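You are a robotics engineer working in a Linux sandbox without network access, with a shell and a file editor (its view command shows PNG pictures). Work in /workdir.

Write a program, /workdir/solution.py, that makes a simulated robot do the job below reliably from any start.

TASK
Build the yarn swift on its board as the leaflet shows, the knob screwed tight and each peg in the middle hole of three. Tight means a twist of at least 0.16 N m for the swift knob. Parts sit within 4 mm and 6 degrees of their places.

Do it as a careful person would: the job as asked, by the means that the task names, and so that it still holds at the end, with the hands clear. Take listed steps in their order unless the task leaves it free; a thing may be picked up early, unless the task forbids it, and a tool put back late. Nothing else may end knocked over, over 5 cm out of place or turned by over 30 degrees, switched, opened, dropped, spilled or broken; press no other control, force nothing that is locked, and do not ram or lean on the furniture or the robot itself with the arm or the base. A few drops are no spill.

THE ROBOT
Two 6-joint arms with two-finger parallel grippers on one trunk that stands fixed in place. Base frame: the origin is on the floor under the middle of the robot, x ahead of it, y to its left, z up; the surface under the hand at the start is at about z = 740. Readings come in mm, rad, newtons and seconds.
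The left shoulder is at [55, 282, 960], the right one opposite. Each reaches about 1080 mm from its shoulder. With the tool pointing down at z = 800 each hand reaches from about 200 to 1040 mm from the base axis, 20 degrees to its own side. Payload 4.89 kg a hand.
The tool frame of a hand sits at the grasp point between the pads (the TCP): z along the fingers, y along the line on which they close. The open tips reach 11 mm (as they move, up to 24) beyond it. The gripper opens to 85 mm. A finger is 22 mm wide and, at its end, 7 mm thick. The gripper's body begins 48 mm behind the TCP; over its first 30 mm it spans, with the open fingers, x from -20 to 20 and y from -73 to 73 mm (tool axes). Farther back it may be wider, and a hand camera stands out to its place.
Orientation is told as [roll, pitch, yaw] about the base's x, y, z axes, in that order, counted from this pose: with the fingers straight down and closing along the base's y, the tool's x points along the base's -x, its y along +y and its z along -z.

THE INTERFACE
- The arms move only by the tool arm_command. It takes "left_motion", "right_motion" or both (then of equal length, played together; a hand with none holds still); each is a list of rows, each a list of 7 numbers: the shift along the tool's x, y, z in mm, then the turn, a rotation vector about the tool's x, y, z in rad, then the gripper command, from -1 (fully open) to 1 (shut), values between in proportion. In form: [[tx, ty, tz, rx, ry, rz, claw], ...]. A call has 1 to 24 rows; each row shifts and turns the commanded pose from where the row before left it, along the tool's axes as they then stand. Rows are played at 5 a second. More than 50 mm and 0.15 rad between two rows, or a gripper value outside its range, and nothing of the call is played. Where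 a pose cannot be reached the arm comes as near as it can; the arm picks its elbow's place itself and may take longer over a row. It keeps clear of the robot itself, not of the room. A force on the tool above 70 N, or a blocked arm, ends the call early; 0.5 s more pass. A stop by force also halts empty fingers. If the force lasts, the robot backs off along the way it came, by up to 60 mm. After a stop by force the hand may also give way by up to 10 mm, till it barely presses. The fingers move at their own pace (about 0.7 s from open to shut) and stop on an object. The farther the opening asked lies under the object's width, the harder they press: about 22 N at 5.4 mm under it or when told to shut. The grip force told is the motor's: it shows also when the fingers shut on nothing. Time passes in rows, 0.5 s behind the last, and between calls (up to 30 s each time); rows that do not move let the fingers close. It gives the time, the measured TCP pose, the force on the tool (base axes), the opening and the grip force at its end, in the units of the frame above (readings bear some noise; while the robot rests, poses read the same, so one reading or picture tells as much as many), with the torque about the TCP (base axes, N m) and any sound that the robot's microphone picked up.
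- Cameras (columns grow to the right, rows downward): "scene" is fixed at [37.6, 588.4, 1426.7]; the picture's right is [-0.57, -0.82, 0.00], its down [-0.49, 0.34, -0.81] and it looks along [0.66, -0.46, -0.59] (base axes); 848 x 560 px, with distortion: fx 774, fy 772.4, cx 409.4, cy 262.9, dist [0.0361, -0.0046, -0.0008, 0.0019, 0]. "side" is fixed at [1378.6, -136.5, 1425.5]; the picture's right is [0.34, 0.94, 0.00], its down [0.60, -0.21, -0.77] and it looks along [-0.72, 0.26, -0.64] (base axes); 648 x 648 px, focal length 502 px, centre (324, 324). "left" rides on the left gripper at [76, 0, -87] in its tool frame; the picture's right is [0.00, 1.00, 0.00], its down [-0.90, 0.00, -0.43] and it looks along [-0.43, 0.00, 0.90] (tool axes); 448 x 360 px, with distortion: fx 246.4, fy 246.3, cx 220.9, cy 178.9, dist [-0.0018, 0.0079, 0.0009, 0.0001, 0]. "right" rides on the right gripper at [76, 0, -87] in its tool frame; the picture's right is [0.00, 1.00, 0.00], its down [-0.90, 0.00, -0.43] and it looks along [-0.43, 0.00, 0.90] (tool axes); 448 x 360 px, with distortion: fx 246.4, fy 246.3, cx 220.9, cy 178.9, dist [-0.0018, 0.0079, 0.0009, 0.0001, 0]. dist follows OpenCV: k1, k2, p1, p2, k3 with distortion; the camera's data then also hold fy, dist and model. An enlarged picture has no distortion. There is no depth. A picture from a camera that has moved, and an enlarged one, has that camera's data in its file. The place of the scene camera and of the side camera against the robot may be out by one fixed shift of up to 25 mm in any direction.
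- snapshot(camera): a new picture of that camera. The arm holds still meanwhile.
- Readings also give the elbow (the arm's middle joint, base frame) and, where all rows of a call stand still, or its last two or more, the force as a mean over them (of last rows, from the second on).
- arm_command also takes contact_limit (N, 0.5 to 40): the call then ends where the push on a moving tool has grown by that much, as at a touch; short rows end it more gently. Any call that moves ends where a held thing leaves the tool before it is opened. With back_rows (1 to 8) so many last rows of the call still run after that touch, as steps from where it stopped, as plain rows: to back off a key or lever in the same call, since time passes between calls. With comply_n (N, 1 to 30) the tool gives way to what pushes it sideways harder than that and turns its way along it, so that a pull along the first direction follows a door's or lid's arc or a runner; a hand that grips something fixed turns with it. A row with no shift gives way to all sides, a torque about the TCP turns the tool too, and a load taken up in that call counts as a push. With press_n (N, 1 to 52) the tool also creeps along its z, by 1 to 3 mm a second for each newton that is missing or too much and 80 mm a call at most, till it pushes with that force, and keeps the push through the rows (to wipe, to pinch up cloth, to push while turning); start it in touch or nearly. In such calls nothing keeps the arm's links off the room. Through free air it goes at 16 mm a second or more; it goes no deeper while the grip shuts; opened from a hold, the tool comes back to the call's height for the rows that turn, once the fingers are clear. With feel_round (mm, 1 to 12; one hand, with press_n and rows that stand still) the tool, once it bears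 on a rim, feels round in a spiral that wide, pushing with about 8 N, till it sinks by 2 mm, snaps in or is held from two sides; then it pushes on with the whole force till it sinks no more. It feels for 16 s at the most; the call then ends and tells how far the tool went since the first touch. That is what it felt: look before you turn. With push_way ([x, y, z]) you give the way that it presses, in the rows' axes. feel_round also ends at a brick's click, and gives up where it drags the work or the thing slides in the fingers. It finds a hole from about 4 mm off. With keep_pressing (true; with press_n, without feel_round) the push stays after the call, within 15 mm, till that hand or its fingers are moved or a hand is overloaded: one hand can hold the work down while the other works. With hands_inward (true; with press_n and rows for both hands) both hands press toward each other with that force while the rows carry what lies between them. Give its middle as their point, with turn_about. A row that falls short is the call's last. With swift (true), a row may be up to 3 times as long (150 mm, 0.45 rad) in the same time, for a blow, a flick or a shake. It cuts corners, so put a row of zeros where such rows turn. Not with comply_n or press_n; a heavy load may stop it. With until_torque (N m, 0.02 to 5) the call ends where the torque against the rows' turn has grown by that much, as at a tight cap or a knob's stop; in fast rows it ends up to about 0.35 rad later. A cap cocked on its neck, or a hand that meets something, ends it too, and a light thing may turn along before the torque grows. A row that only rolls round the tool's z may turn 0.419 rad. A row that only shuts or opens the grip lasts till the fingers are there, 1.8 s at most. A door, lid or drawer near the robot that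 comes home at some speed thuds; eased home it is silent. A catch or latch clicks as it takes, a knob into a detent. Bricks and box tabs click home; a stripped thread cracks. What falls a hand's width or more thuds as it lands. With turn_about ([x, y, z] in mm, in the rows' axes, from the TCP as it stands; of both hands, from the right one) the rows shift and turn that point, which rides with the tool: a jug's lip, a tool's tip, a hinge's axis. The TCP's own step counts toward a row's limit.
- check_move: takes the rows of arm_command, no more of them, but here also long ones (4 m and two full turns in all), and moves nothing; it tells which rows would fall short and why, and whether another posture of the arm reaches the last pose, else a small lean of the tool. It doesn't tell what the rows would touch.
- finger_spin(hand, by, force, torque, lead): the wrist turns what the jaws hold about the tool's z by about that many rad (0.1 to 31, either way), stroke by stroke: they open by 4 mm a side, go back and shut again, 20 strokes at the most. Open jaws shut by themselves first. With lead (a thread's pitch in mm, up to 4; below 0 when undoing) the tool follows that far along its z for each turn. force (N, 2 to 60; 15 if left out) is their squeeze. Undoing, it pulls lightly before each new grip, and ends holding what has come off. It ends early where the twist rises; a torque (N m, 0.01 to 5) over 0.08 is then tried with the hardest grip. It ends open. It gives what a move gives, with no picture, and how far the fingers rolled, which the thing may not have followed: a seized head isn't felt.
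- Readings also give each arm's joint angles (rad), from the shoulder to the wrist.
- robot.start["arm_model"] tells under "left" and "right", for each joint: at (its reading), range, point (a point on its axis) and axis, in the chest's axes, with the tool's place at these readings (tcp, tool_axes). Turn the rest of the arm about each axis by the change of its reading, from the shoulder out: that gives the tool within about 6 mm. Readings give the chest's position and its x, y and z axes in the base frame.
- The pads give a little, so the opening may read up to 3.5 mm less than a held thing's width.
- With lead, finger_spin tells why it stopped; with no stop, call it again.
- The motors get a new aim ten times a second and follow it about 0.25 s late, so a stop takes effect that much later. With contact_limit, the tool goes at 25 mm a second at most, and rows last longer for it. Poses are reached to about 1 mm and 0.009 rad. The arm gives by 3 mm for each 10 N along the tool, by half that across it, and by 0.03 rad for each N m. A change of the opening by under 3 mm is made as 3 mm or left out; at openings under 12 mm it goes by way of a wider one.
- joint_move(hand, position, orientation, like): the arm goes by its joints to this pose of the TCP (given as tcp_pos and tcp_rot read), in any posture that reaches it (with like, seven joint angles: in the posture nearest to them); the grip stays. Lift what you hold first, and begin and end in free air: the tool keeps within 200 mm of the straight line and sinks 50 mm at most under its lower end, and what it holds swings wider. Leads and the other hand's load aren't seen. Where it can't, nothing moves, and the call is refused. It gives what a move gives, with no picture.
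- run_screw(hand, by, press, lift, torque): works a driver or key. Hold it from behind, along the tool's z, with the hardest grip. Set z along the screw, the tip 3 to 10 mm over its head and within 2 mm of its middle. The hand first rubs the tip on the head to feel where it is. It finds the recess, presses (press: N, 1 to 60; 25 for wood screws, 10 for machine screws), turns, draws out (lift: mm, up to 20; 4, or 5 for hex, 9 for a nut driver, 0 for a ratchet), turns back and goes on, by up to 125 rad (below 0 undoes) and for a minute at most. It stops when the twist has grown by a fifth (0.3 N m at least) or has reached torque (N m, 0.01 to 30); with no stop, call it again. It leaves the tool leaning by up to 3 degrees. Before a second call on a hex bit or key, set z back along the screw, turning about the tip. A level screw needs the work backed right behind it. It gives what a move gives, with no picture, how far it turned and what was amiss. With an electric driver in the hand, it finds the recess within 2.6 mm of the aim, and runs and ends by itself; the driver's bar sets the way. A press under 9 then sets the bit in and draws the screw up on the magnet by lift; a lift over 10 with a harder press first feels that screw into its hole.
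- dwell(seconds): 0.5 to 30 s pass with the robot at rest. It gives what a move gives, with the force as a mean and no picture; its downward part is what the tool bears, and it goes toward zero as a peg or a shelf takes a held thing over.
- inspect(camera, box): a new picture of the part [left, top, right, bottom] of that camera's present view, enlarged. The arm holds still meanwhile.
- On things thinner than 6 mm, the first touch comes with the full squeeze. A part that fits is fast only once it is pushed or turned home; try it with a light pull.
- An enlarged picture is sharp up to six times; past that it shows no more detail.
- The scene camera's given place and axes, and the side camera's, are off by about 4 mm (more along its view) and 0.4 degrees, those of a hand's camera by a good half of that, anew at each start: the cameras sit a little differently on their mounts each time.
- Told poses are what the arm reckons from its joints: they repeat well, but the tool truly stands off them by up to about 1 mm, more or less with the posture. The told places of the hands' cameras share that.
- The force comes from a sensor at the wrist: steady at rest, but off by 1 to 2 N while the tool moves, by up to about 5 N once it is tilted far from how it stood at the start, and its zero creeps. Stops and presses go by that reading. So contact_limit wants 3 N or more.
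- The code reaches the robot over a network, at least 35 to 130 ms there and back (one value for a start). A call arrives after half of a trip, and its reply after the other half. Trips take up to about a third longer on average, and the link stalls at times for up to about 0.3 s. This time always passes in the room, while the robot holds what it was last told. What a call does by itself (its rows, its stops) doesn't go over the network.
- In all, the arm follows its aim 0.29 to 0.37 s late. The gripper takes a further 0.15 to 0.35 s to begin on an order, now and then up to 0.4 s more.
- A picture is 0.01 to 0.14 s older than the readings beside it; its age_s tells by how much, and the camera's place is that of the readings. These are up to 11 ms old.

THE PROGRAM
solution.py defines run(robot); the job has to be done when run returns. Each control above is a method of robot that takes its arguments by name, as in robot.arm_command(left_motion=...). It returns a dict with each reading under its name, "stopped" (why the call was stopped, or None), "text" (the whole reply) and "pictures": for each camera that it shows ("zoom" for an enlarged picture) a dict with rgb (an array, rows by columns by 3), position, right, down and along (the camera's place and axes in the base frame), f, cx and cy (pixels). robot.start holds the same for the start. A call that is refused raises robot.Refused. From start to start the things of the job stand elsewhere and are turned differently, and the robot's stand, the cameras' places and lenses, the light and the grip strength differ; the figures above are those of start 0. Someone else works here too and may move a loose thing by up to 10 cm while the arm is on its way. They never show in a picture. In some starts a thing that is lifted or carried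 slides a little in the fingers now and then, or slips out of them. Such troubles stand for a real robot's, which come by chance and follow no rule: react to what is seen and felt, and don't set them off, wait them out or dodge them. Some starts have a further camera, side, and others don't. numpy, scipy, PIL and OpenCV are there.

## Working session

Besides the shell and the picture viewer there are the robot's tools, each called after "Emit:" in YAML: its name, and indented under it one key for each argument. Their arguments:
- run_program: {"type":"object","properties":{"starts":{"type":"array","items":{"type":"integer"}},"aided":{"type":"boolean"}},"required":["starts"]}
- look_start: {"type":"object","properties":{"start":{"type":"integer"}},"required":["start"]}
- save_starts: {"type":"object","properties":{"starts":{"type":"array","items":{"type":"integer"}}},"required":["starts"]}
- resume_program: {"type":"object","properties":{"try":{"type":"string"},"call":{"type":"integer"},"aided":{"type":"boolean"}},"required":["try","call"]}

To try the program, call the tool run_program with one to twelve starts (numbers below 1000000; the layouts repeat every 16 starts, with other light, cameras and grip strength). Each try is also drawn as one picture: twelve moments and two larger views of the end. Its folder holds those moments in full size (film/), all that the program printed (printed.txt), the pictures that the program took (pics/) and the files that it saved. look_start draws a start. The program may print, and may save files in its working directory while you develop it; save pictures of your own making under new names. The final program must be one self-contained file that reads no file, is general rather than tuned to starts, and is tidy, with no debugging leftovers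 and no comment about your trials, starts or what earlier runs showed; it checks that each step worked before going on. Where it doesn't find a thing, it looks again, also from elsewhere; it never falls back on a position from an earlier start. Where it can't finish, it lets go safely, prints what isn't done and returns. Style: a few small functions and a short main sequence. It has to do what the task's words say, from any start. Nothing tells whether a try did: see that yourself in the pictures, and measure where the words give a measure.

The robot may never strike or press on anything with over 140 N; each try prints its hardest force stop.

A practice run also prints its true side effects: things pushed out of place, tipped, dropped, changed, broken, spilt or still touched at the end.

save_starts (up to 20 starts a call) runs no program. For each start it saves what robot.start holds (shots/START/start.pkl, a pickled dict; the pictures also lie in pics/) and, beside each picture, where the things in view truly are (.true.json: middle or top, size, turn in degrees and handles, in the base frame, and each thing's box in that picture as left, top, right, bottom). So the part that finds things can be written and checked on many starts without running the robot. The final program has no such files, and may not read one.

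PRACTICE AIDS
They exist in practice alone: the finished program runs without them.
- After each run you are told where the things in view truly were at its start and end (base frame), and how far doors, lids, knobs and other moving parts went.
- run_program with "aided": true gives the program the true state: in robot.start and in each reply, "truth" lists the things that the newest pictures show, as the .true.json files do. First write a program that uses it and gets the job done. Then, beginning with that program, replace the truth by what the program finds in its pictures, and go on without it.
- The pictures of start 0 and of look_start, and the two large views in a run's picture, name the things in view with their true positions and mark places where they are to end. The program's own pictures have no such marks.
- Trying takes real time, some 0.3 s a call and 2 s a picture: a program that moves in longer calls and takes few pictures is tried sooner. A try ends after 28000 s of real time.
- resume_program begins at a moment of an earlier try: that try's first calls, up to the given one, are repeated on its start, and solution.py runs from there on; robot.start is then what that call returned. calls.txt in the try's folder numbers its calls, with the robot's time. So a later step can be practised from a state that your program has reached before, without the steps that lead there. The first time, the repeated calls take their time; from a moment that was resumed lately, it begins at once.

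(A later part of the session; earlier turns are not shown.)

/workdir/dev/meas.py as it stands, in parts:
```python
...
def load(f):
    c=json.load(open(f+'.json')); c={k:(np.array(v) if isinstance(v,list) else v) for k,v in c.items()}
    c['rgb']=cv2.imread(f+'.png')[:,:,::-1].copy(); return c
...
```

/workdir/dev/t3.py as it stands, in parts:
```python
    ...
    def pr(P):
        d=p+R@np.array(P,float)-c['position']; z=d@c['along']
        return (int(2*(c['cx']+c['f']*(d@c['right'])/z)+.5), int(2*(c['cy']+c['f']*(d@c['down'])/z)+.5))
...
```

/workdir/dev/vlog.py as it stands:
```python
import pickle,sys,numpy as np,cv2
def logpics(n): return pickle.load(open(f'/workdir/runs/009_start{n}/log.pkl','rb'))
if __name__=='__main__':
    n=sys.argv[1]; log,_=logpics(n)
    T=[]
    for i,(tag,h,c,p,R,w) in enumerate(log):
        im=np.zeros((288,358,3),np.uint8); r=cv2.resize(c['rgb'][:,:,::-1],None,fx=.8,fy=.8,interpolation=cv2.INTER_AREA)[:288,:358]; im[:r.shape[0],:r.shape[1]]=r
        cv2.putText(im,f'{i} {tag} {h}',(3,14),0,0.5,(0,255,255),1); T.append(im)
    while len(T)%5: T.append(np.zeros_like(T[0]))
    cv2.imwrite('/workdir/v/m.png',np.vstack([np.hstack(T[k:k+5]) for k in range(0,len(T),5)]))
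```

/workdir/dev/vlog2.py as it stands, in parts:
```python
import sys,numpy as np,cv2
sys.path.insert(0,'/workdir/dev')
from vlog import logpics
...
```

View /workdir/v/m.png

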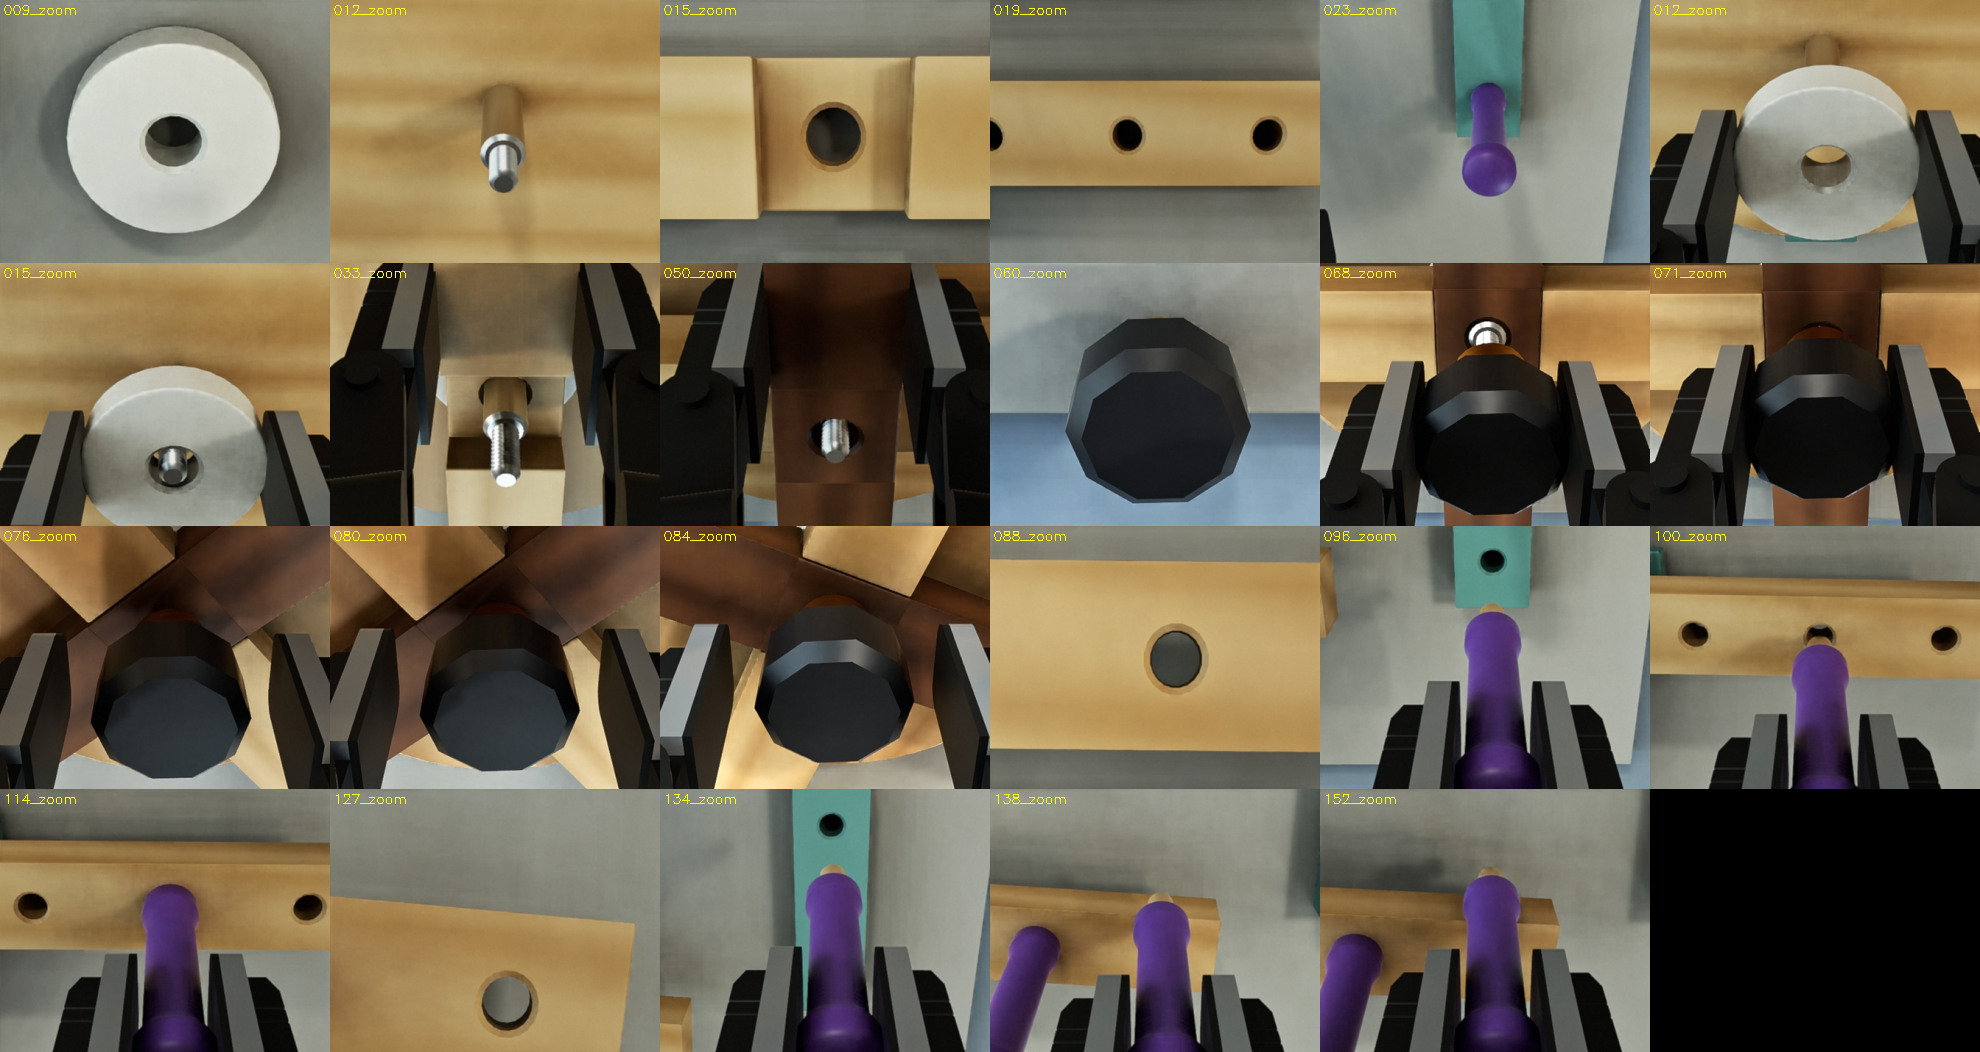

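```bash
mkdir -p /workdir/src && cd /workdir && cat > src/a_head.py <<'E'
"""Build the yarn swift: washer, pale arm, dark arm, knob, four pegs.

Each part is found by fitting its shape to the hand cameras' pictures, looked at again before
it is gripped and while it is held, and checked once it is in place.
Lengths are in mm, angles in degrees; a pose is a 4 x 4 matrix in the base frame.
"""
import itertools

import cv2
import numpy as np
from scipy.spatial import ConvexHull
from scipy.spatial.transform import Rotation

X, Y, Z = np.eye(3)


class Trouble(Exception):
    """A step went wrong in a way that a fresh look and another try may mend."""


# ---------------------------------------------------------------- poses

def unit(v):
    return v / np.maximum(np.linalg.norm(v, axis=-1, keepdims=True), 1e-9)


def frame(rotation=np.eye(3), position=(0, 0, 0)):
    pose = np.eye(4)
    pose[:3, :3], pose[:3, 3] = rotation, position
    return pose


def shift(x=0, y=0, z=0):
    return frame(position=(x, y, z))


def turn(axis, degrees):
    return frame(Rotation.from_rotvec(np.radians(degrees) * np.asarray(axis)).as_matrix())


def inverse(pose):
    return frame(pose[:3, :3].T, -pose[:3, :3].T @ pose[:3, 3])


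def carry(pose, points):
    return np.asarray(points, float) @ pose[:3, :3].T + pose[:3, 3]


def angle(a, b):
    return np.degrees(np.arccos(np.clip(unit(a) @ unit(b), -1, 1)))


def swing(a, b):
    """The least turn that takes direction a to direction b."""
    return turn(unit(np.cross(a, b) + 1e-7 * X), angle(a, b))


def spin_of(pose):
    return Rotation.from_matrix(pose[:3, :3]).as_rotvec()

E
cat > src/b_shapes.py <<'E'

# ---------------------------------------------------------------- shapes

class Solid:
    """A convex piece of one tint: its faces, and points along its edges."""

    def __init__(self, corners, tint, hollow=False):
        self.corners, self.tint, self.hollow = np.array(corners, float), tint, hollow
        self.middle = self.corners.mean(0)
        hull = ConvexHull(self.corners)
        self.faces = np.unique(hull.equations.round(3), axis=0)
        edges = []
        for i, k in itertools.product(range(len(hull.simplices)), range(3)):
            j = hull.neighbors[i, k]
            one, other = hull.equations[[i, j], :3]
            if j > i and one @ other < 0.99999:
                a, b = self.corners[np.delete(hull.simplices[i], k)]
                count = round(np.linalg.norm(b - a) / 1.5 + 0.2)
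                edges += [(a + (b - a) * (n + 0.5) / count, unit(b - a), one, other) for n in range(count)]
        self.points, self.tangents, *self.sides = np.array(edges).transpose(1, 0, 2)

    def outline(self, eye):
        """Points of the silhouette seen from eye, and the way off the material at each."""
        rays = self.points - eye
        one, other = ((rays * side).sum(1) < 0 for side in self.sides)
        on = one != other
        out = unit(np.cross(self.tangents[on], rays[on]))
        out *= np.sign((out * (self.points[on] - self.middle)).sum(1, keepdims=True))
        return self.points[on], -out if self.hollow else out

    def hides(self, eye, points, margin):
        """Which points lie behind this piece, grown by margin, as seen from eye."""
        rays = points - eye
        room = margin - self.faces[:, 3] - self.faces[:, :3] @ eye
        rate = unit(rays) @ self.faces[:, :3].T
        depth = room / np.where(abs(rate) < 1e-9, 1e-9, rate)
        enter = np.where(rate < 0, depth, 0).max(1)
        leave = np.where(rate >= 0, depth, np.inf).min(1)
        return (enter < leave) & (enter < np.linalg.norm(rays, axis=1) - 1)


def block(xs, ys, zs, tint=None):
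    return Solid(list(itertools.product(xs, ys, zs)), tint)


def turned(profile, tint, sides=32, x=0, hollow=False):
    """A round piece about z, from (radius, height) pairs."""
    around = np.arange(sides) * 2 * np.pi / sides
    return Solid([(x + r * np.cos(a), r * np.sin(a), z) for r, z in profile for a in around], tint, hollow)


def bore(radius, z, tint, x=0):
    return turned([(radius, z - 0.02), (radius, z + 0.02)], tint, 20, x, hollow=True)


def swift_arm(tint, notch_up):
    middle = (-9, 0) if notch_up else (0, 9)
    bars = [block((14.2 * s, 210 * s), (-14, 14), (-9, 9), tint) for s in (1, -1)]
    holes = [bore(4.3, 8.4, tint, s * x) for x in (110, 150, 190) for s in (1, -1)]
    return [*bars, block((-14.2, 14.2), (-14, 14), middle, tint), bore(5.4, middle[1] - 0.6, tint), *holes]


def fingertip(side):
    corner = [(7 + 4 * np.cos(a), 7 + 4 * np.sin(a)) for a in np.linspace(0, np.pi / 2, 4)]
    rim = [(s * x, z) for x, z in [*corner, (11, -26.5)] for s in (1, -1)]
    return Solid([(x, side * y, z) for x, z in rim for y in (42.6, 49.8)], 'black')


WASHER = [turned([(20, -5), (20, 5)], 'white', 48), bore(5.3, 4.4, 'white')]
PALE_ARM = swift_arm('pale', notch_up=True)
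DARK_ARM = swift_arm('dark', notch_up=False)
KNOB = [turned([(16.5, 0), (16.5, 13), (13.5, 16)], 'black', 10), turned([(8.5, -16), (8.5, 0)], 'pale', 24)]
PEG = [turned([(6.5, 29), (9, 33), (9, 37), (7.5, 41), (4, 43.5)], 'purple', 24),
       turned([(6.5, -21), (6.5, 29)], 'purple', 24),
       turned([(8, -27.5), (8, -23), (6.5, -21)], 'purple', 24),
       turned([(3, -43.5), (4, -42.5), (4, -27.5)], 'pale', 16)]
BASE = [turned([(80, 0), (80, 17), (75, 22)], 'pale', 96)]
FIXTURES = [*(block((-85, 15), (s * 255, s * 285), (0, 18), 'teal') for s in (1, -1)),
            *(block((s * 81, s * 89), (-15, 15), (0, 10), 'teal') for s in (1, -1)),
            *(block((-15, 15), (s * 81, s * 89), (0, 10), 'teal') for s in (1, -1))]
FINGERTIPS = [fingertip(1), fingertip(-1)]

E
cat > src/c_vision.py <<'E'

# ---------------------------------------------------------------- seeing

HUES = {'pale': (68, 24), 'dark': (34, 20), 'purple': (-58, 35), 'teal': (178, 25)}


def likeness(rgb, tint):
    """How much each colour looks like the tint, from 0 to 1, in light or in shade."""
    light = rgb.mean(-1)
    red, green, blue = np.moveaxis(np.log(rgb + 6), -1, 0)
    chroma = red - green + 1j * (green - blue)
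    vivid = np.clip((abs(chroma) - 0.1) / 0.18, 0, 1)
    if tint == 'white':
        return light / 255 * (1 - vivid)
    if tint == 'black':
        return np.clip(1.2 - light / 130, 0, 1) * np.clip(1.6 - 2 * abs(chroma), 0, 1)
    hue, spread = HUES[tint]
    return vivid * np.exp(-(np.angle(chroma * np.exp(-1j * np.radians(hue)), deg=True) / spread) ** 2)


class View:
    """An undistorted picture with its camera's pose and the things known to stand in the way."""

    def __init__(self, picture, camera, screens=()):
        self.rgb = cv2.GaussianBlur(picture['rgb'].astype(np.float32), (0, 0), 0.8)
        self.focal, self.centre = picture['f'], np.array([picture['cx'], picture['cy']])
        self.camera, self.eye, self.screens = camera, camera[:3, 3], list(screens)

    def pixels(self, points):
        local = carry(inverse(self.camera), points)
        return (self.centre + self.focal * local[..., :2] / np.maximum(local[..., 2:], 1)).astype(np.float32)

    def read(self, image, points):
        at = self.pixels(points)
        return cv2.remap(image, at[..., 0], at[..., 1], cv2.INTER_LINEAR, borderMode=cv2.BORDER_REPLICATE)

    def grain(self, points):
        """The size of a pixel at these points."""
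        return (points - self.eye) @ self.camera[:3, 2] / self.focal

    def shows(self, points):
        at = self.pixels(points)
        seen = ((at > 3) & (at < np.array(self.rgb.shape[1::-1]) - 4)).all(1)
        for solids, pose in self.screens:
            back = inverse(pose)
            for solid in solids:
                seen[seen] = ~solid.hides(carry(back, self.eye), carry(back, points[seen]), 1.0)
        return seen


def outline(solids, pose, view):
    """Where the shape's visible edges should be: points, ways off the material, and tints."""
    eye = carry(inverse(pose), view.eye)
    lines = [solid.outline(eye) for solid in solids]
    tints = np.concatenate([[solid.tint] * len(line[0]) for solid, line in zip(solids, lines)])
    owner = np.concatenate([[n] * len(line[0]) for n, line in enumerate(lines)])
    points, outs = (np.vstack(column) for column in zip(*lines))
    keep = view.shows(carry(pose, points))
    for n, solid in enumerate(solids):
        if not solid.hollow:
            test = keep & (owner != n)
            keep[test] = ~solid.hides(eye, points[test] + 0.3 * outs[test], -0.7)
    return carry(pose, points[keep]), outs[keep] @ pose[:3, :3].T, tints[keep]


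def edges(view, points, outs, tints, reach):
    """How far off each outline point the picture's edge lies, and how clear it is (0 to 1)."""
    grain = view.grain(points)
    step = np.maximum(grain * 0.7, reach / 14)
    ticks = np.arange(-20, 21)
    colours = view.read(view.rgb, points[:, None] + (step[:, None] * ticks)[..., None] * outs[:, None])
    like = np.zeros(colours.shape[:2])
    for tint in set(tints):
        like[tints == tint] = likeness(colours[tints == tint], tint)
    jump = np.linalg.norm(colours[:, 5:-3] - colours[:, 3:-5], axis=2)
    contrast = np.linalg.norm(colours[:, 7:-1] - colours[:, 1:-7], axis=2) / (colours[:, 4:-4].mean(2) + 25)
    clear = np.tanh(contrast / 0.25) * np.sqrt(like[:, :-8] * (1 - 0.8 * like[:, 8:]))
    peak = (jump[:, 1:-1] >= jump[:, :-2]) & (jump[:, 1:-1] > jump[:, 2:])
    offset = step[:, None] * ticks[5:-5]
    near = np.exp(-(offset / np.maximum(reach, 2 * grain)[:, None]) ** 2)
    best = (peak * (clear * np.sqrt(jump))[:, 1:-1] * near).argmax(1)
    row = np.arange(len(points))
    before, top, after = (jump[row, best + n] for n in range(3))
    fine = np.clip((after - before) / (2 * np.maximum(2 * top - before - after, 1e-6)), -1, 1)
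    return offset[row, best] + fine * step, clear[row, best + 1] * peak[row, best]


def fit(solids, pose, views, reach=5.0, slack=(5, 5, 5, 6, 6, 6)):
    """Pull the shape onto the pictures' edges. Gives its pose and the share of its outline found.

    slack is how far it may be from the pose given, along and about the base's axes.
    """
    stiffness = 1 / np.array([*slack[:3], *np.radians(slack[3:])]) ** 2
    pose, moved, found = pose.copy(), np.zeros(6), 0.0
    for reach in np.geomspace(reach, 0.7, 7):
        levers, gaps, clears, grains = [], [], [], []
        for view in views:
            points, outs, tints = outline(solids, pose, view)
            if len(points) > 10:
                gap, clear = edges(view, points, outs, tints, reach)
                levers.append(np.hstack([outs, np.cross(points - pose[:3, 3], outs)]))
                gaps.append(gap), clears.append(clear), grains.append(view.grain(points))
        if not levers:
            return pose, 0.0
        lever, gap, clear, grain = map(np.concatenate, (levers, gaps, clears, grains))
        noise, change = 0.2 * reach + 0.7 * grain, np.zeros(6)
        for width in (4, 2, 1, 1):
            weight = clear / (1 + ((gap - lever @ change) / (width * noise)) ** 2) ** 2 / (2 * noise) ** 2
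            change = np.linalg.solve(lever.T * weight @ lever + np.diag(stiffness),
                                     lever.T @ (weight * gap) - stiffness * moved)
        moved += change
        pose = frame(Rotation.from_rotvec(change[3:]).as_matrix() @ pose[:3, :3], pose[:3, 3] + change[:3])
        found = np.mean(np.clip(clear / 0.3, 0, 1) * (abs(gap - lever @ change) < 0.35 + grain))
    return pose, found

E
cat > dev/lib.py <<'E'
import sys,glob,pickle,json,numpy as np,cv2
sys.path.insert(0,'/workdir/dev')
for f in sorted(glob.glob('/workdir/src/[a-y]_*.py')): exec(compile(open(f).read(),f,'exec'))
np.set_printoptions(precision=2, suppress=True, linewidth=200)
from vlog import logpics
STARTS=[0,1,2,3,4,5,6,8,10,11,14,15]
def told(c): return frame(np.stack([c['right'],c['down'],c['along']],1),c['position'])
def loadpic(f):
    c=json.load(open(f+'.json')); c={k:(np.array(v) if isinstance(v,list) else v) for k,v in c.items()}
    c['rgb']=cv2.imread(f+'.png')[:,:,::-1].copy(); return c
def draw(view,items,k=2,gamma=.7,tag='',marks=True):
    im=cv2.resize((255*(np.clip(view.rgb[:,:,::-1],0,255)/255)**gamma).astype(np.uint8),None,fx=k,fy=k,interpolation=cv2.INTER_CUBIC)
    for solids,pose in items:
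        P,O,T=outline(solids,pose,view)
        if len(P)==0: continue
        g,c=edges(view,P,O,T,.7)
        ok=(abs(g)<.35+view.grain(P))&(c>.15)
        for u,o in zip(view.pixels(P),ok): cv2.circle(im,tuple(int(16*((a+.5)*k-.5)) for a in u),int(16*max(.8,k*.55)),(0,255,0) if o or not marks else (0,0,255),-1,cv2.LINE_AA,4)
    cv2.putText(im,tag,(3,16),0,.55,(0,255,255),1,cv2.LINE_AA)
    return im
def sheet(ims,cols,f='/workdir/v/m.png'):
    h=max(i.shape[0] for i in ims); w=max(i.shape[1] for i in ims)
    T=[np.pad(i,((0,h-i.shape[0]),(0,w-i.shape[1]),(0,0))) for i in ims]
    while len(T)%cols: T.append(np.zeros_like(T[0]))
    cv2.imwrite(f,np.vstack([np.hstack(T[k:k+cols]) for k in range(0,len(T),cols)]))
E
cat > dev/t4.py <<'E'
from lib import *
ims=[]
for n in STARTS:
    log,th=logpics(n)
    for tag,h,c,p,R,w in log:
        if tag!='fingers': continue
        tool=frame(R,p); M=inverse(tool)@told(c)
        v=View(c,M)
        D,s=fit(FINGERTIPS,np.eye(4),[v],reach=4,slack=(3,3,3,.2,.2,.2))
        D,s=fit(FINGERTIPS,D,[v],reach=1.5,slack=(3,3,3,.2,.2,.2))
        M2=inverse(D)@M
        print(n,h,w,'%.2f'%s,M2[:3,3],np.degrees(spin_of(D)))
        if len(ims)<6: ims.append(draw(v,[(FINGERTIPS,D)],1.4))
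sheet(ims,3)
E
time python dev/t4.py
```

```text
0 left 85.3 0.83 [ 73.64  -0.47 -84.13] [-0.11 -0.02  0.08]
0 right 85.3 0.85 [ 72.44   1.37 -85.31] [ 0.05 -0.01 -0.02]
0 left 85.3 0.86 [ 73.56  -0.5  -84.04] [-0.11 -0.03  0.1 ]
1 left 85.3 0.72 [ 78.1   -0.96 -91.63] [-0.07  0.02  0.12]
1 right 85.3 0.84 [ 75.91  -0.7  -86.16] [-0.01 -0.02  0.02]
1 right 85.3 0.84 [ 75.73  -0.81 -86.15] [-0.03 -0.02  0.04]
2 left 85.2 0.90 [ 75.56  -1.64 -86.46] [ 0.03 -0.04 -0.03]
2 right 85.2 0.83 [ 74.59  -1.09 -87.52] [-0.05 -0.03  0.05]
2 left 85.2 0.92 [ 75.74  -1.51 -86.45] [ 0.06 -0.04 -0.04]
3 left 85.1 0.91 [ 75.7   -1.15 -84.8 ] [ 0.05 -0.03 -0.03]
3 right 85.1 0.78 [ 73.22   1.34 -86.11] [-0.02 -0.01  0.04]
3 left 85.1 0.90 [ 75.72  -1.28 -84.38] [ 0.   -0.02  0.02]
4 left 85.1 0.84 [ 74.36   1.93 -88.86] [ 0.04 -0.03 -0.03]
4 right 85.1 0.90 [ 74.96   1.83 -84.16] [-0.03 -0.04  0.04]
4 left 85.1 0.84 [ 74.41   1.98 -88.85] [ 0.06 -0.02 -0.04]
5 left 85.0 0.93 [ 74.28  -0.47 -84.57] [ 0.04 -0.04 -0.05]
5 right 85.0 0.57 [ 74.45  -0.74 -89.45] [ 0.03 -0.   -0.02]
5 left 85.0 0.91 [ 74.22  -0.54 -84.5 ] [ 0.07 -0.04 -0.08]
6 left 85.2 0.89 [ 72.1    0.96 -84.98] [ 0.1  -0.02 -0.1 ]
6 right 85.2 0.86 [ 75.72  -0.29 -84.53] [ 0.05 -0.03 -0.05]
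6 right 85.2 0.60 [ 75.49  -0.54 -84.63] [ 0.07  0.01 -0.05]
8 left 85.2 0.90 [ 75.13  -0.72 -86.89] [ 0.   -0.03 -0.  ]
8 right 85.2 0.88 [ 75.12   0.5  -84.02] [-0.02 -0.02  0.  ]
8 left 85.2 0.90 [ 75.14  -0.58 -86.81] [ 0.02 -0.03 -0.02]
10 left 85.2 0.84 [ 77.35   0.02 -88.82] [-0.1  -0.02  0.09]
10 right 85.2 0.88 [ 74.7   -0.35 -87.49] [-0.06 -0.02  0.07]
10 right 85.2 0.63 [ 74.48  -0.36 -87.61] [-0.01 -0.    0.03]
11 left 85.1 0.83 [ 75.54  -1.22 -84.48] [-0.04 -0.03  0.04]
11 right 85.1 0.83 [ 74.61   0.27 -83.45] [-0.09 -0.02  0.07]
11 left 85.1 0.87 [ 75.56  -1.4  -84.35] [-0.06 -0.02  0.05]
14 left 85.0 0.90 [ 75.44  -1.42 -84.93] [ 0.   -0.03 -0.01]
14 right 85.0 0.82 [ 78.88   1.73 -88.56] [-0.14 -0.02  0.11]
14 right 85.0 0.61 [ 78.45   1.66 -88.64] [-0.08 -0.    0.06]
15 left 85.3 0.86 [ 74.99  -0.58 -91.05] [ 0.   -0.02 -0.05]
15 right 85.3 0.84 [ 76.56  -0.36 -89.5 ] [ 0.07 -0.02 -0.06]
15 left 85.3 0.83 [ 74.69  -0.68 -90.88] [ 0.1  -0.02 -0.13]
real	0m1.780s
user	0m1.728s
sys	0m0.100s
```

View /workdir/v/m.png

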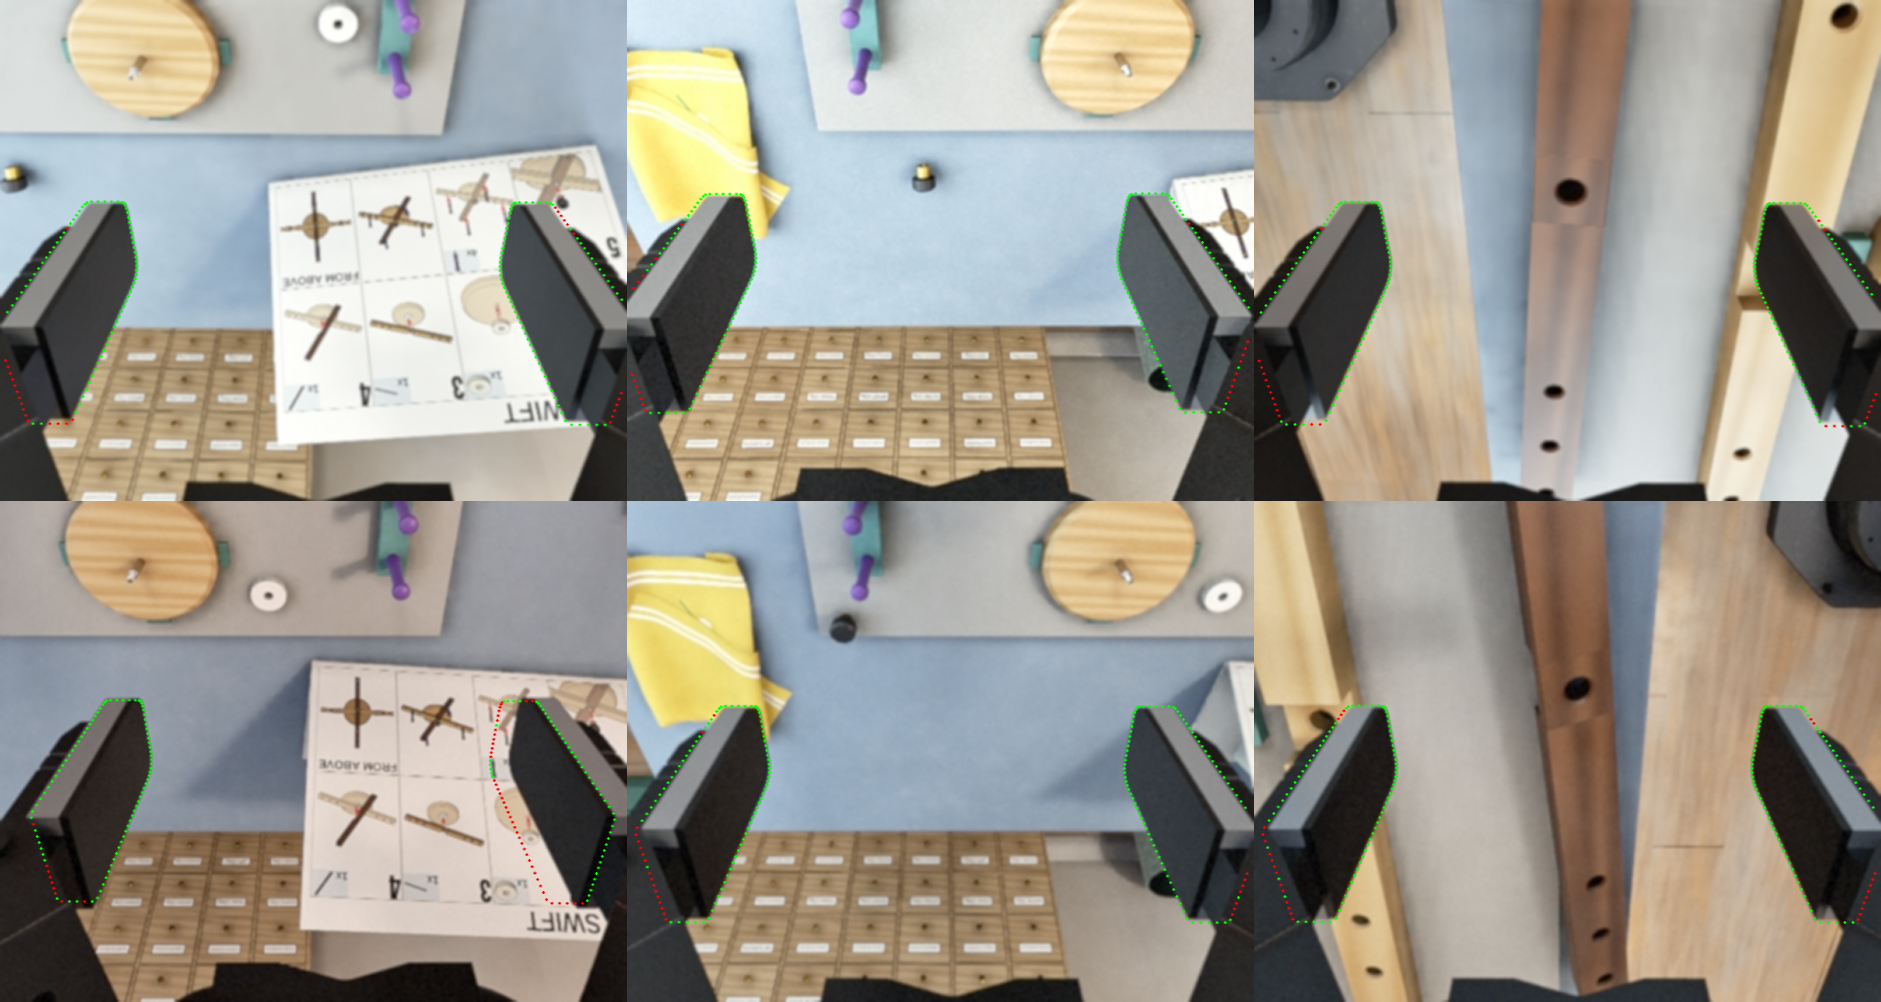

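```bash
cd /workdir && sed -i 's/if len(ims)<6: ims/if s<.8: ims/; s/print(n,h,w/0 and print(n,h,w/' dev/t4.py && python dev/t4.py
```

```text
(no output)
```

View /workdir/v/m.png

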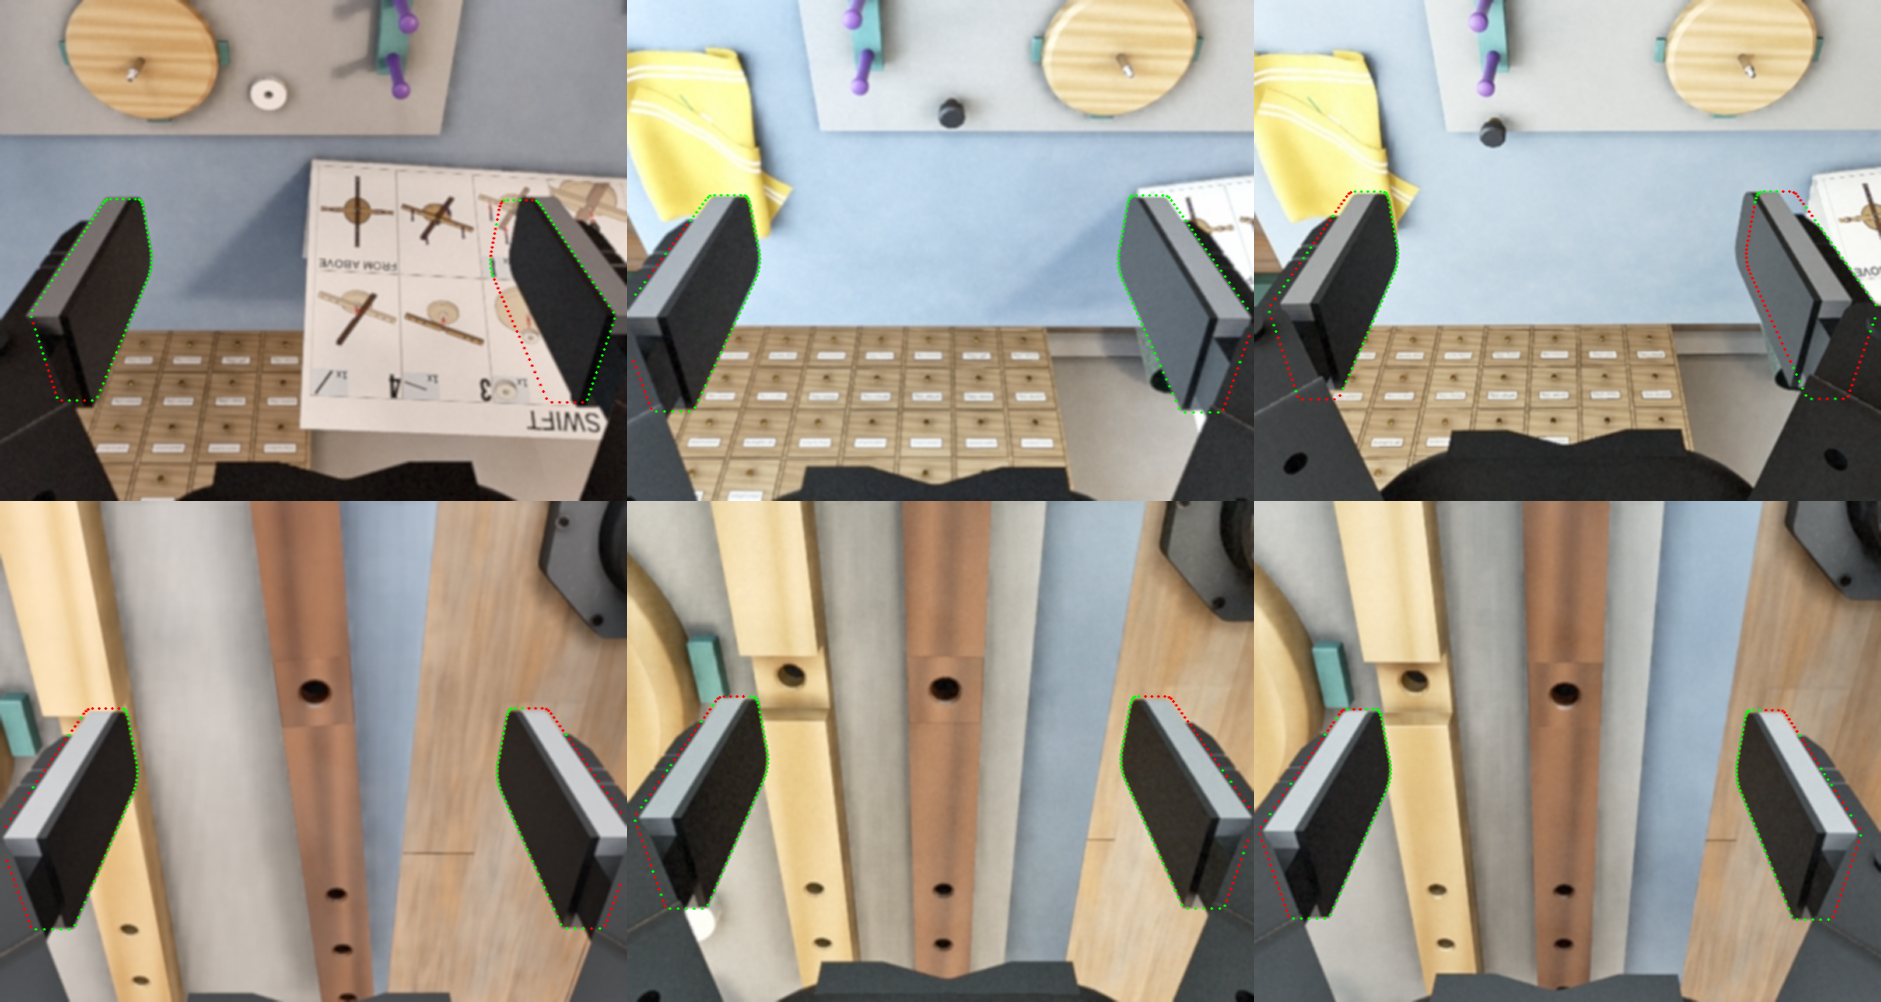

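```bash
cd /workdir && python - <<'E'
import re
s=open('src/b_shapes.py').read()
s=s.replace("def fingertip(side):","def pad(side):").replace("for y in (42.6, 49.8)]","for y in (42.6, 44.1)]").replace("FINGERTIPS = [fingertip(1), fingertip(-1)]","PADS = [pad(1), pad(-1)]")
open('src/b_shapes.py','w').write(s)
E
cat >> src/c_vision.py <<'E'

def best_fit(solids, guesses, views, **how):
    return max((fit(solids, guess, views, **how) for guess in guesses), key=lambda result: result[1])

E
cat > dev/t4.py <<'E'
from lib import *
ims=[]; CAL={}
for n in STARTS:
    log,th=logpics(n)
    S=np.array([t for t in th if 'pale' in t['name']][0]['centre'])+[120,0,-9]
    for tag,h,c,p,R,w in log:
        tool=frame(R,p)
        if tag=='fingers':
            M=inverse(tool)@told(c)
            v=View(c,M)
            D,s=best_fit(PADS,[shift(*d) for d in itertools.product((-2,2),(-2,2),(-3,0,3))],[v],reach=3,slack=(4,4,4,.2,.2,.2))
            D,s=fit(PADS,D,[v],reach=1,slack=(3,3,3,.2,.2,.2))
            M2=inverse(D)@M
            print(n,h,w,'%.2f'%s,M2[:3,3],np.degrees(spin_of(D)))
            CAL.setdefault((n,h),(inverse(M)@M2,M2))
            if s<.8 and len(ims)<6: ims.append(draw(v,[(PADS,D)],1.4))
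pickle.dump(CAL,open('/workdir/dev/cal.pkl','wb'))
if ims: sheet(ims,3)
E
time python dev/t4.py
```

```text
0 left 85.3 1.00 [ 73.67  -0.33 -84.55] [-0.16 -0.02  0.06]
0 right 85.3 1.00 [ 72.42   1.25 -85.48] [ 0.1  -0.02 -0.02]
0 left 85.3 0.99 [ 73.59  -0.37 -84.45] [-0.15 -0.01  0.08]
1 left 85.3 1.00 [ 73.54  -3.14 -86.76] [ 0.11 -0.03 -0.07]
1 right 85.3 0.99 [ 75.95  -0.88 -86.44] [ 0.04 -0.01  0.05]
1 right 85.3 0.99 [ 75.89  -0.87 -86.38] [ 0.01 -0.01  0.03]
2 left 85.2 1.00 [ 75.53  -1.66 -86.72] [ 0.03 -0.05 -0.02]
2 right 85.2 1.00 [ 74.64  -1.09 -87.78] [-0.06 -0.02  0.06]
2 left 85.2 0.99 [ 75.53  -1.57 -86.73] [ 0.08 -0.04 -0.02]
3 left 85.1 0.99 [ 75.57  -1.23 -84.79] [ 0.06 -0.    0.01]
3 right 85.1 0.99 [ 73.23   1.14 -86.24] [ 0.05 -0.    0.07]
3 left 85.1 0.99 [ 75.7   -1.34 -84.62] [ 0.01 -0.01  0.05]
4 left 85.1 1.00 [ 74.47   1.92 -89.16] [ 0.05 -0.01 -0.03]
4 right 85.1 1.00 [ 74.82   1.74 -84.35] [ 0.01 -0.02  0.05]
4 left 85.1 0.99 [ 74.49   1.92 -89.12] [ 0.06 -0.   -0.01]
5 left 85.0 1.00 [ 74.14  -0.48 -84.8 ] [ 0.04 -0.03 -0.06]
5 right 85.0 1.00 [ 76.85   0.37 -93.2 ] [ 0.22  0.01 -0.12]
5 left 85.0 1.00 [ 74.1   -0.52 -84.77] [ 0.05 -0.02 -0.06]
6 left 85.2 1.00 [ 71.96   0.74 -85.2 ] [ 0.19  0.01 -0.09]
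6 right 85.2 1.00 [ 75.62  -0.39 -84.75] [ 0.08 -0.01 -0.03]
6 right 85.2 0.98 [ 75.67  -0.53 -84.68] [ 0.06 -0.02 -0.05]
8 left 85.2 1.00 [ 75.13  -0.63 -87.29] [-0.   -0.   -0.03]
8 right 85.2 0.99 [ 74.88   0.36 -84.11] [ 0.03  0.02 -0.  ]
8 left 85.2 0.99 [ 75.14  -0.53 -87.13] [-0.02  0.    0.  ]
10 left 85.2 0.99 [ 77.25   0.03 -89.03] [-0.09  0.01  0.09]
10 right 85.2 1.00 [ 74.57  -0.48 -87.71] [-0.01 -0.01  0.08]
10 right 85.2 0.99 [ 74.64  -0.44 -87.63] [ 0.01 -0.03  0.05]
11 left 85.1 0.99 [ 75.66  -1.15 -84.89] [-0.04 -0.01  0.01]
11 right 85.1 1.00 [ 74.61   0.15 -83.95] [-0.01 -0.02  0.05]
11 left 85.1 0.99 [ 75.67  -1.32 -84.64] [-0.11 -0.    0.06]
14 left 85.0 0.99 [ 75.09  -1.64 -85.03] [ 0.1  -0.03  0.01]
14 right 85.0 1.00 [ 78.62   1.6  -88.69] [-0.07 -0.02  0.07]
14 right 85.0 0.99 [ 78.58   1.63 -88.63] [-0.06 -0.02  0.06]
15 left 85.3 0.99 [ 74.66  -0.61 -91.04] [-0.    0.   -0.06]
15 right 85.3 1.00 [ 76.29  -0.52 -89.58] [ 0.13 -0.01 -0.06]
15 left 85.3 0.99 [ 74.57  -0.63 -91.02] [ 0.06  0.01 -0.11]
real	0m6.995s
user	0m7.080s
sys	0m0.104s
```

```bash
cd /workdir && cat >> dev/lib.py <<'E'
CAL=pickle.load(open('/workdir/dev/cal.pkl','rb'))
def gscreen(w):
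    tip=24.3-57+np.sqrt(57**2-(w/2-6)**2)
    return [b for s in (1,-1) for b in (block((-11,11),(s*w/2,s*(w/2+7.5)),(tip-38,tip)),block((-14,14),(s*(w/2+5),s*(w/2+22)),(-60,tip-12)))]+[block((-20,20),(-73,73),(-78,-48))]
def lview(n,entry):
    tag,h,c,p,R,w=entry
    cam=told(c)@CAL[n,h][0]
    return View(c,cam,[(gscreen(w),cam@inverse(CAL[n,h][1]))])
E
cat > dev/t5.py <<'E'
from lib import *
ims=[]
rng=np.random.default_rng(0)
for n in STARTS:
    log,th=logpics(n)
    S=np.array([t for t in th if 'pale' in t['name']][0]['centre'])+[120,0,-9]
    o=f'{n:2d}'
    for e in log:
        if e[0] in ('base','base close'):
            v=lview(n,e); v.screens.append((FIXTURES,shift(*S)))
            T,s=fit(BASE,shift(*(S+rng.normal(0,2,3))),[v],reach=6,slack=(5,5,5,.05,.05,.05))
            o+=f' | {e[1][0]} {s:.2f} '+' '.join(f'{x:5.1f}' for x in T[:3,3]-S)
            if n==2: ims.append(draw(v,[(BASE,T),],2)); v.screens[-1]=(BASE,T); ims[-1]=np.maximum(ims[-1],draw(v,[(FIXTURES,T)],2))
    print(o)
sheet(ims,2)
E
time python dev/t5.py
```

```text
 0 | l 0.96   2.9   1.2  -4.1 | r 0.99   1.6   0.4  -3.1 | l 0.92  -0.3  -1.5  -2.3 | l 1.00   0.2  -2.4  -2.3
 1 | l 0.96   2.1  -1.3  -2.9 | r 0.93   1.7  -0.1  -2.8 | r 0.93   0.2  -0.2  -1.2 | r 0.98   0.2  -0.4  -1.4
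 2 | l 0.98   2.7  -1.7  -1.4 | r 0.98   1.3   1.9  -2.3 | l 0.91   0.4  -0.7  -1.7 | l 1.00  -1.1  -0.6  -1.8
 3 | l 0.98  -0.7  -1.9  -3.6 | r 0.99   0.7   0.3  -3.6 | l 0.92  -0.4  -0.3  -2.2 | l 1.00   1.0  -0.1  -1.3
 4 | l 0.98   0.4  -1.9  -3.6 | r 0.98   3.2  -0.9  -3.1 | l 0.91  -0.0  -0.6  -2.3 | l 1.00  -0.9  -0.5  -2.1
 5 | l 0.97   2.4   0.4  -2.6 | r 0.99   0.4  -0.2  -5.1 | l 0.90   0.3  -0.0  -1.8 | l 1.00  -0.6  -0.2  -1.3
 6 | l 0.97  -0.1  -0.9  -4.0 | r 0.98   0.1   1.2  -4.0 | r 0.92   0.2  -0.7  -2.6 | r 0.96   0.2  -0.4  -2.7
 8 | l 0.94   0.9   0.4  -3.9 | r 0.99  -0.2  -0.3  -4.6 | l 0.90  -0.1   0.2  -1.8 | l 1.00   0.8  -1.0  -1.3
10 | l 0.99   0.0  -0.4  -4.5 | r 0.99   0.8   0.4  -3.1 | r 0.95  -0.1  -0.1  -1.2 | r 0.99   0.7   0.5  -1.1
11 | l 0.95   0.1   0.1  -3.8 | r 0.98   2.4  -0.1  -2.9 | l 0.90  -0.3   0.3  -1.2 | l 1.00   0.6   1.3  -0.8
14 | l 0.98   1.9  -1.3  -1.4 | r 0.99   2.0   1.1  -2.5 | r 0.93   0.5  -0.2  -1.2 | r 0.97   0.2   0.3  -1.6
15 | l 0.99   0.3  -0.8  -4.3 | r 0.99   1.4   1.3  -1.8 | l 0.93  -0.3  -0.4  -2.1 | l 1.00   0.8  -0.1  -1.8
real	0m2.870s
user	0m3.002s
sys	0m0.060s
```

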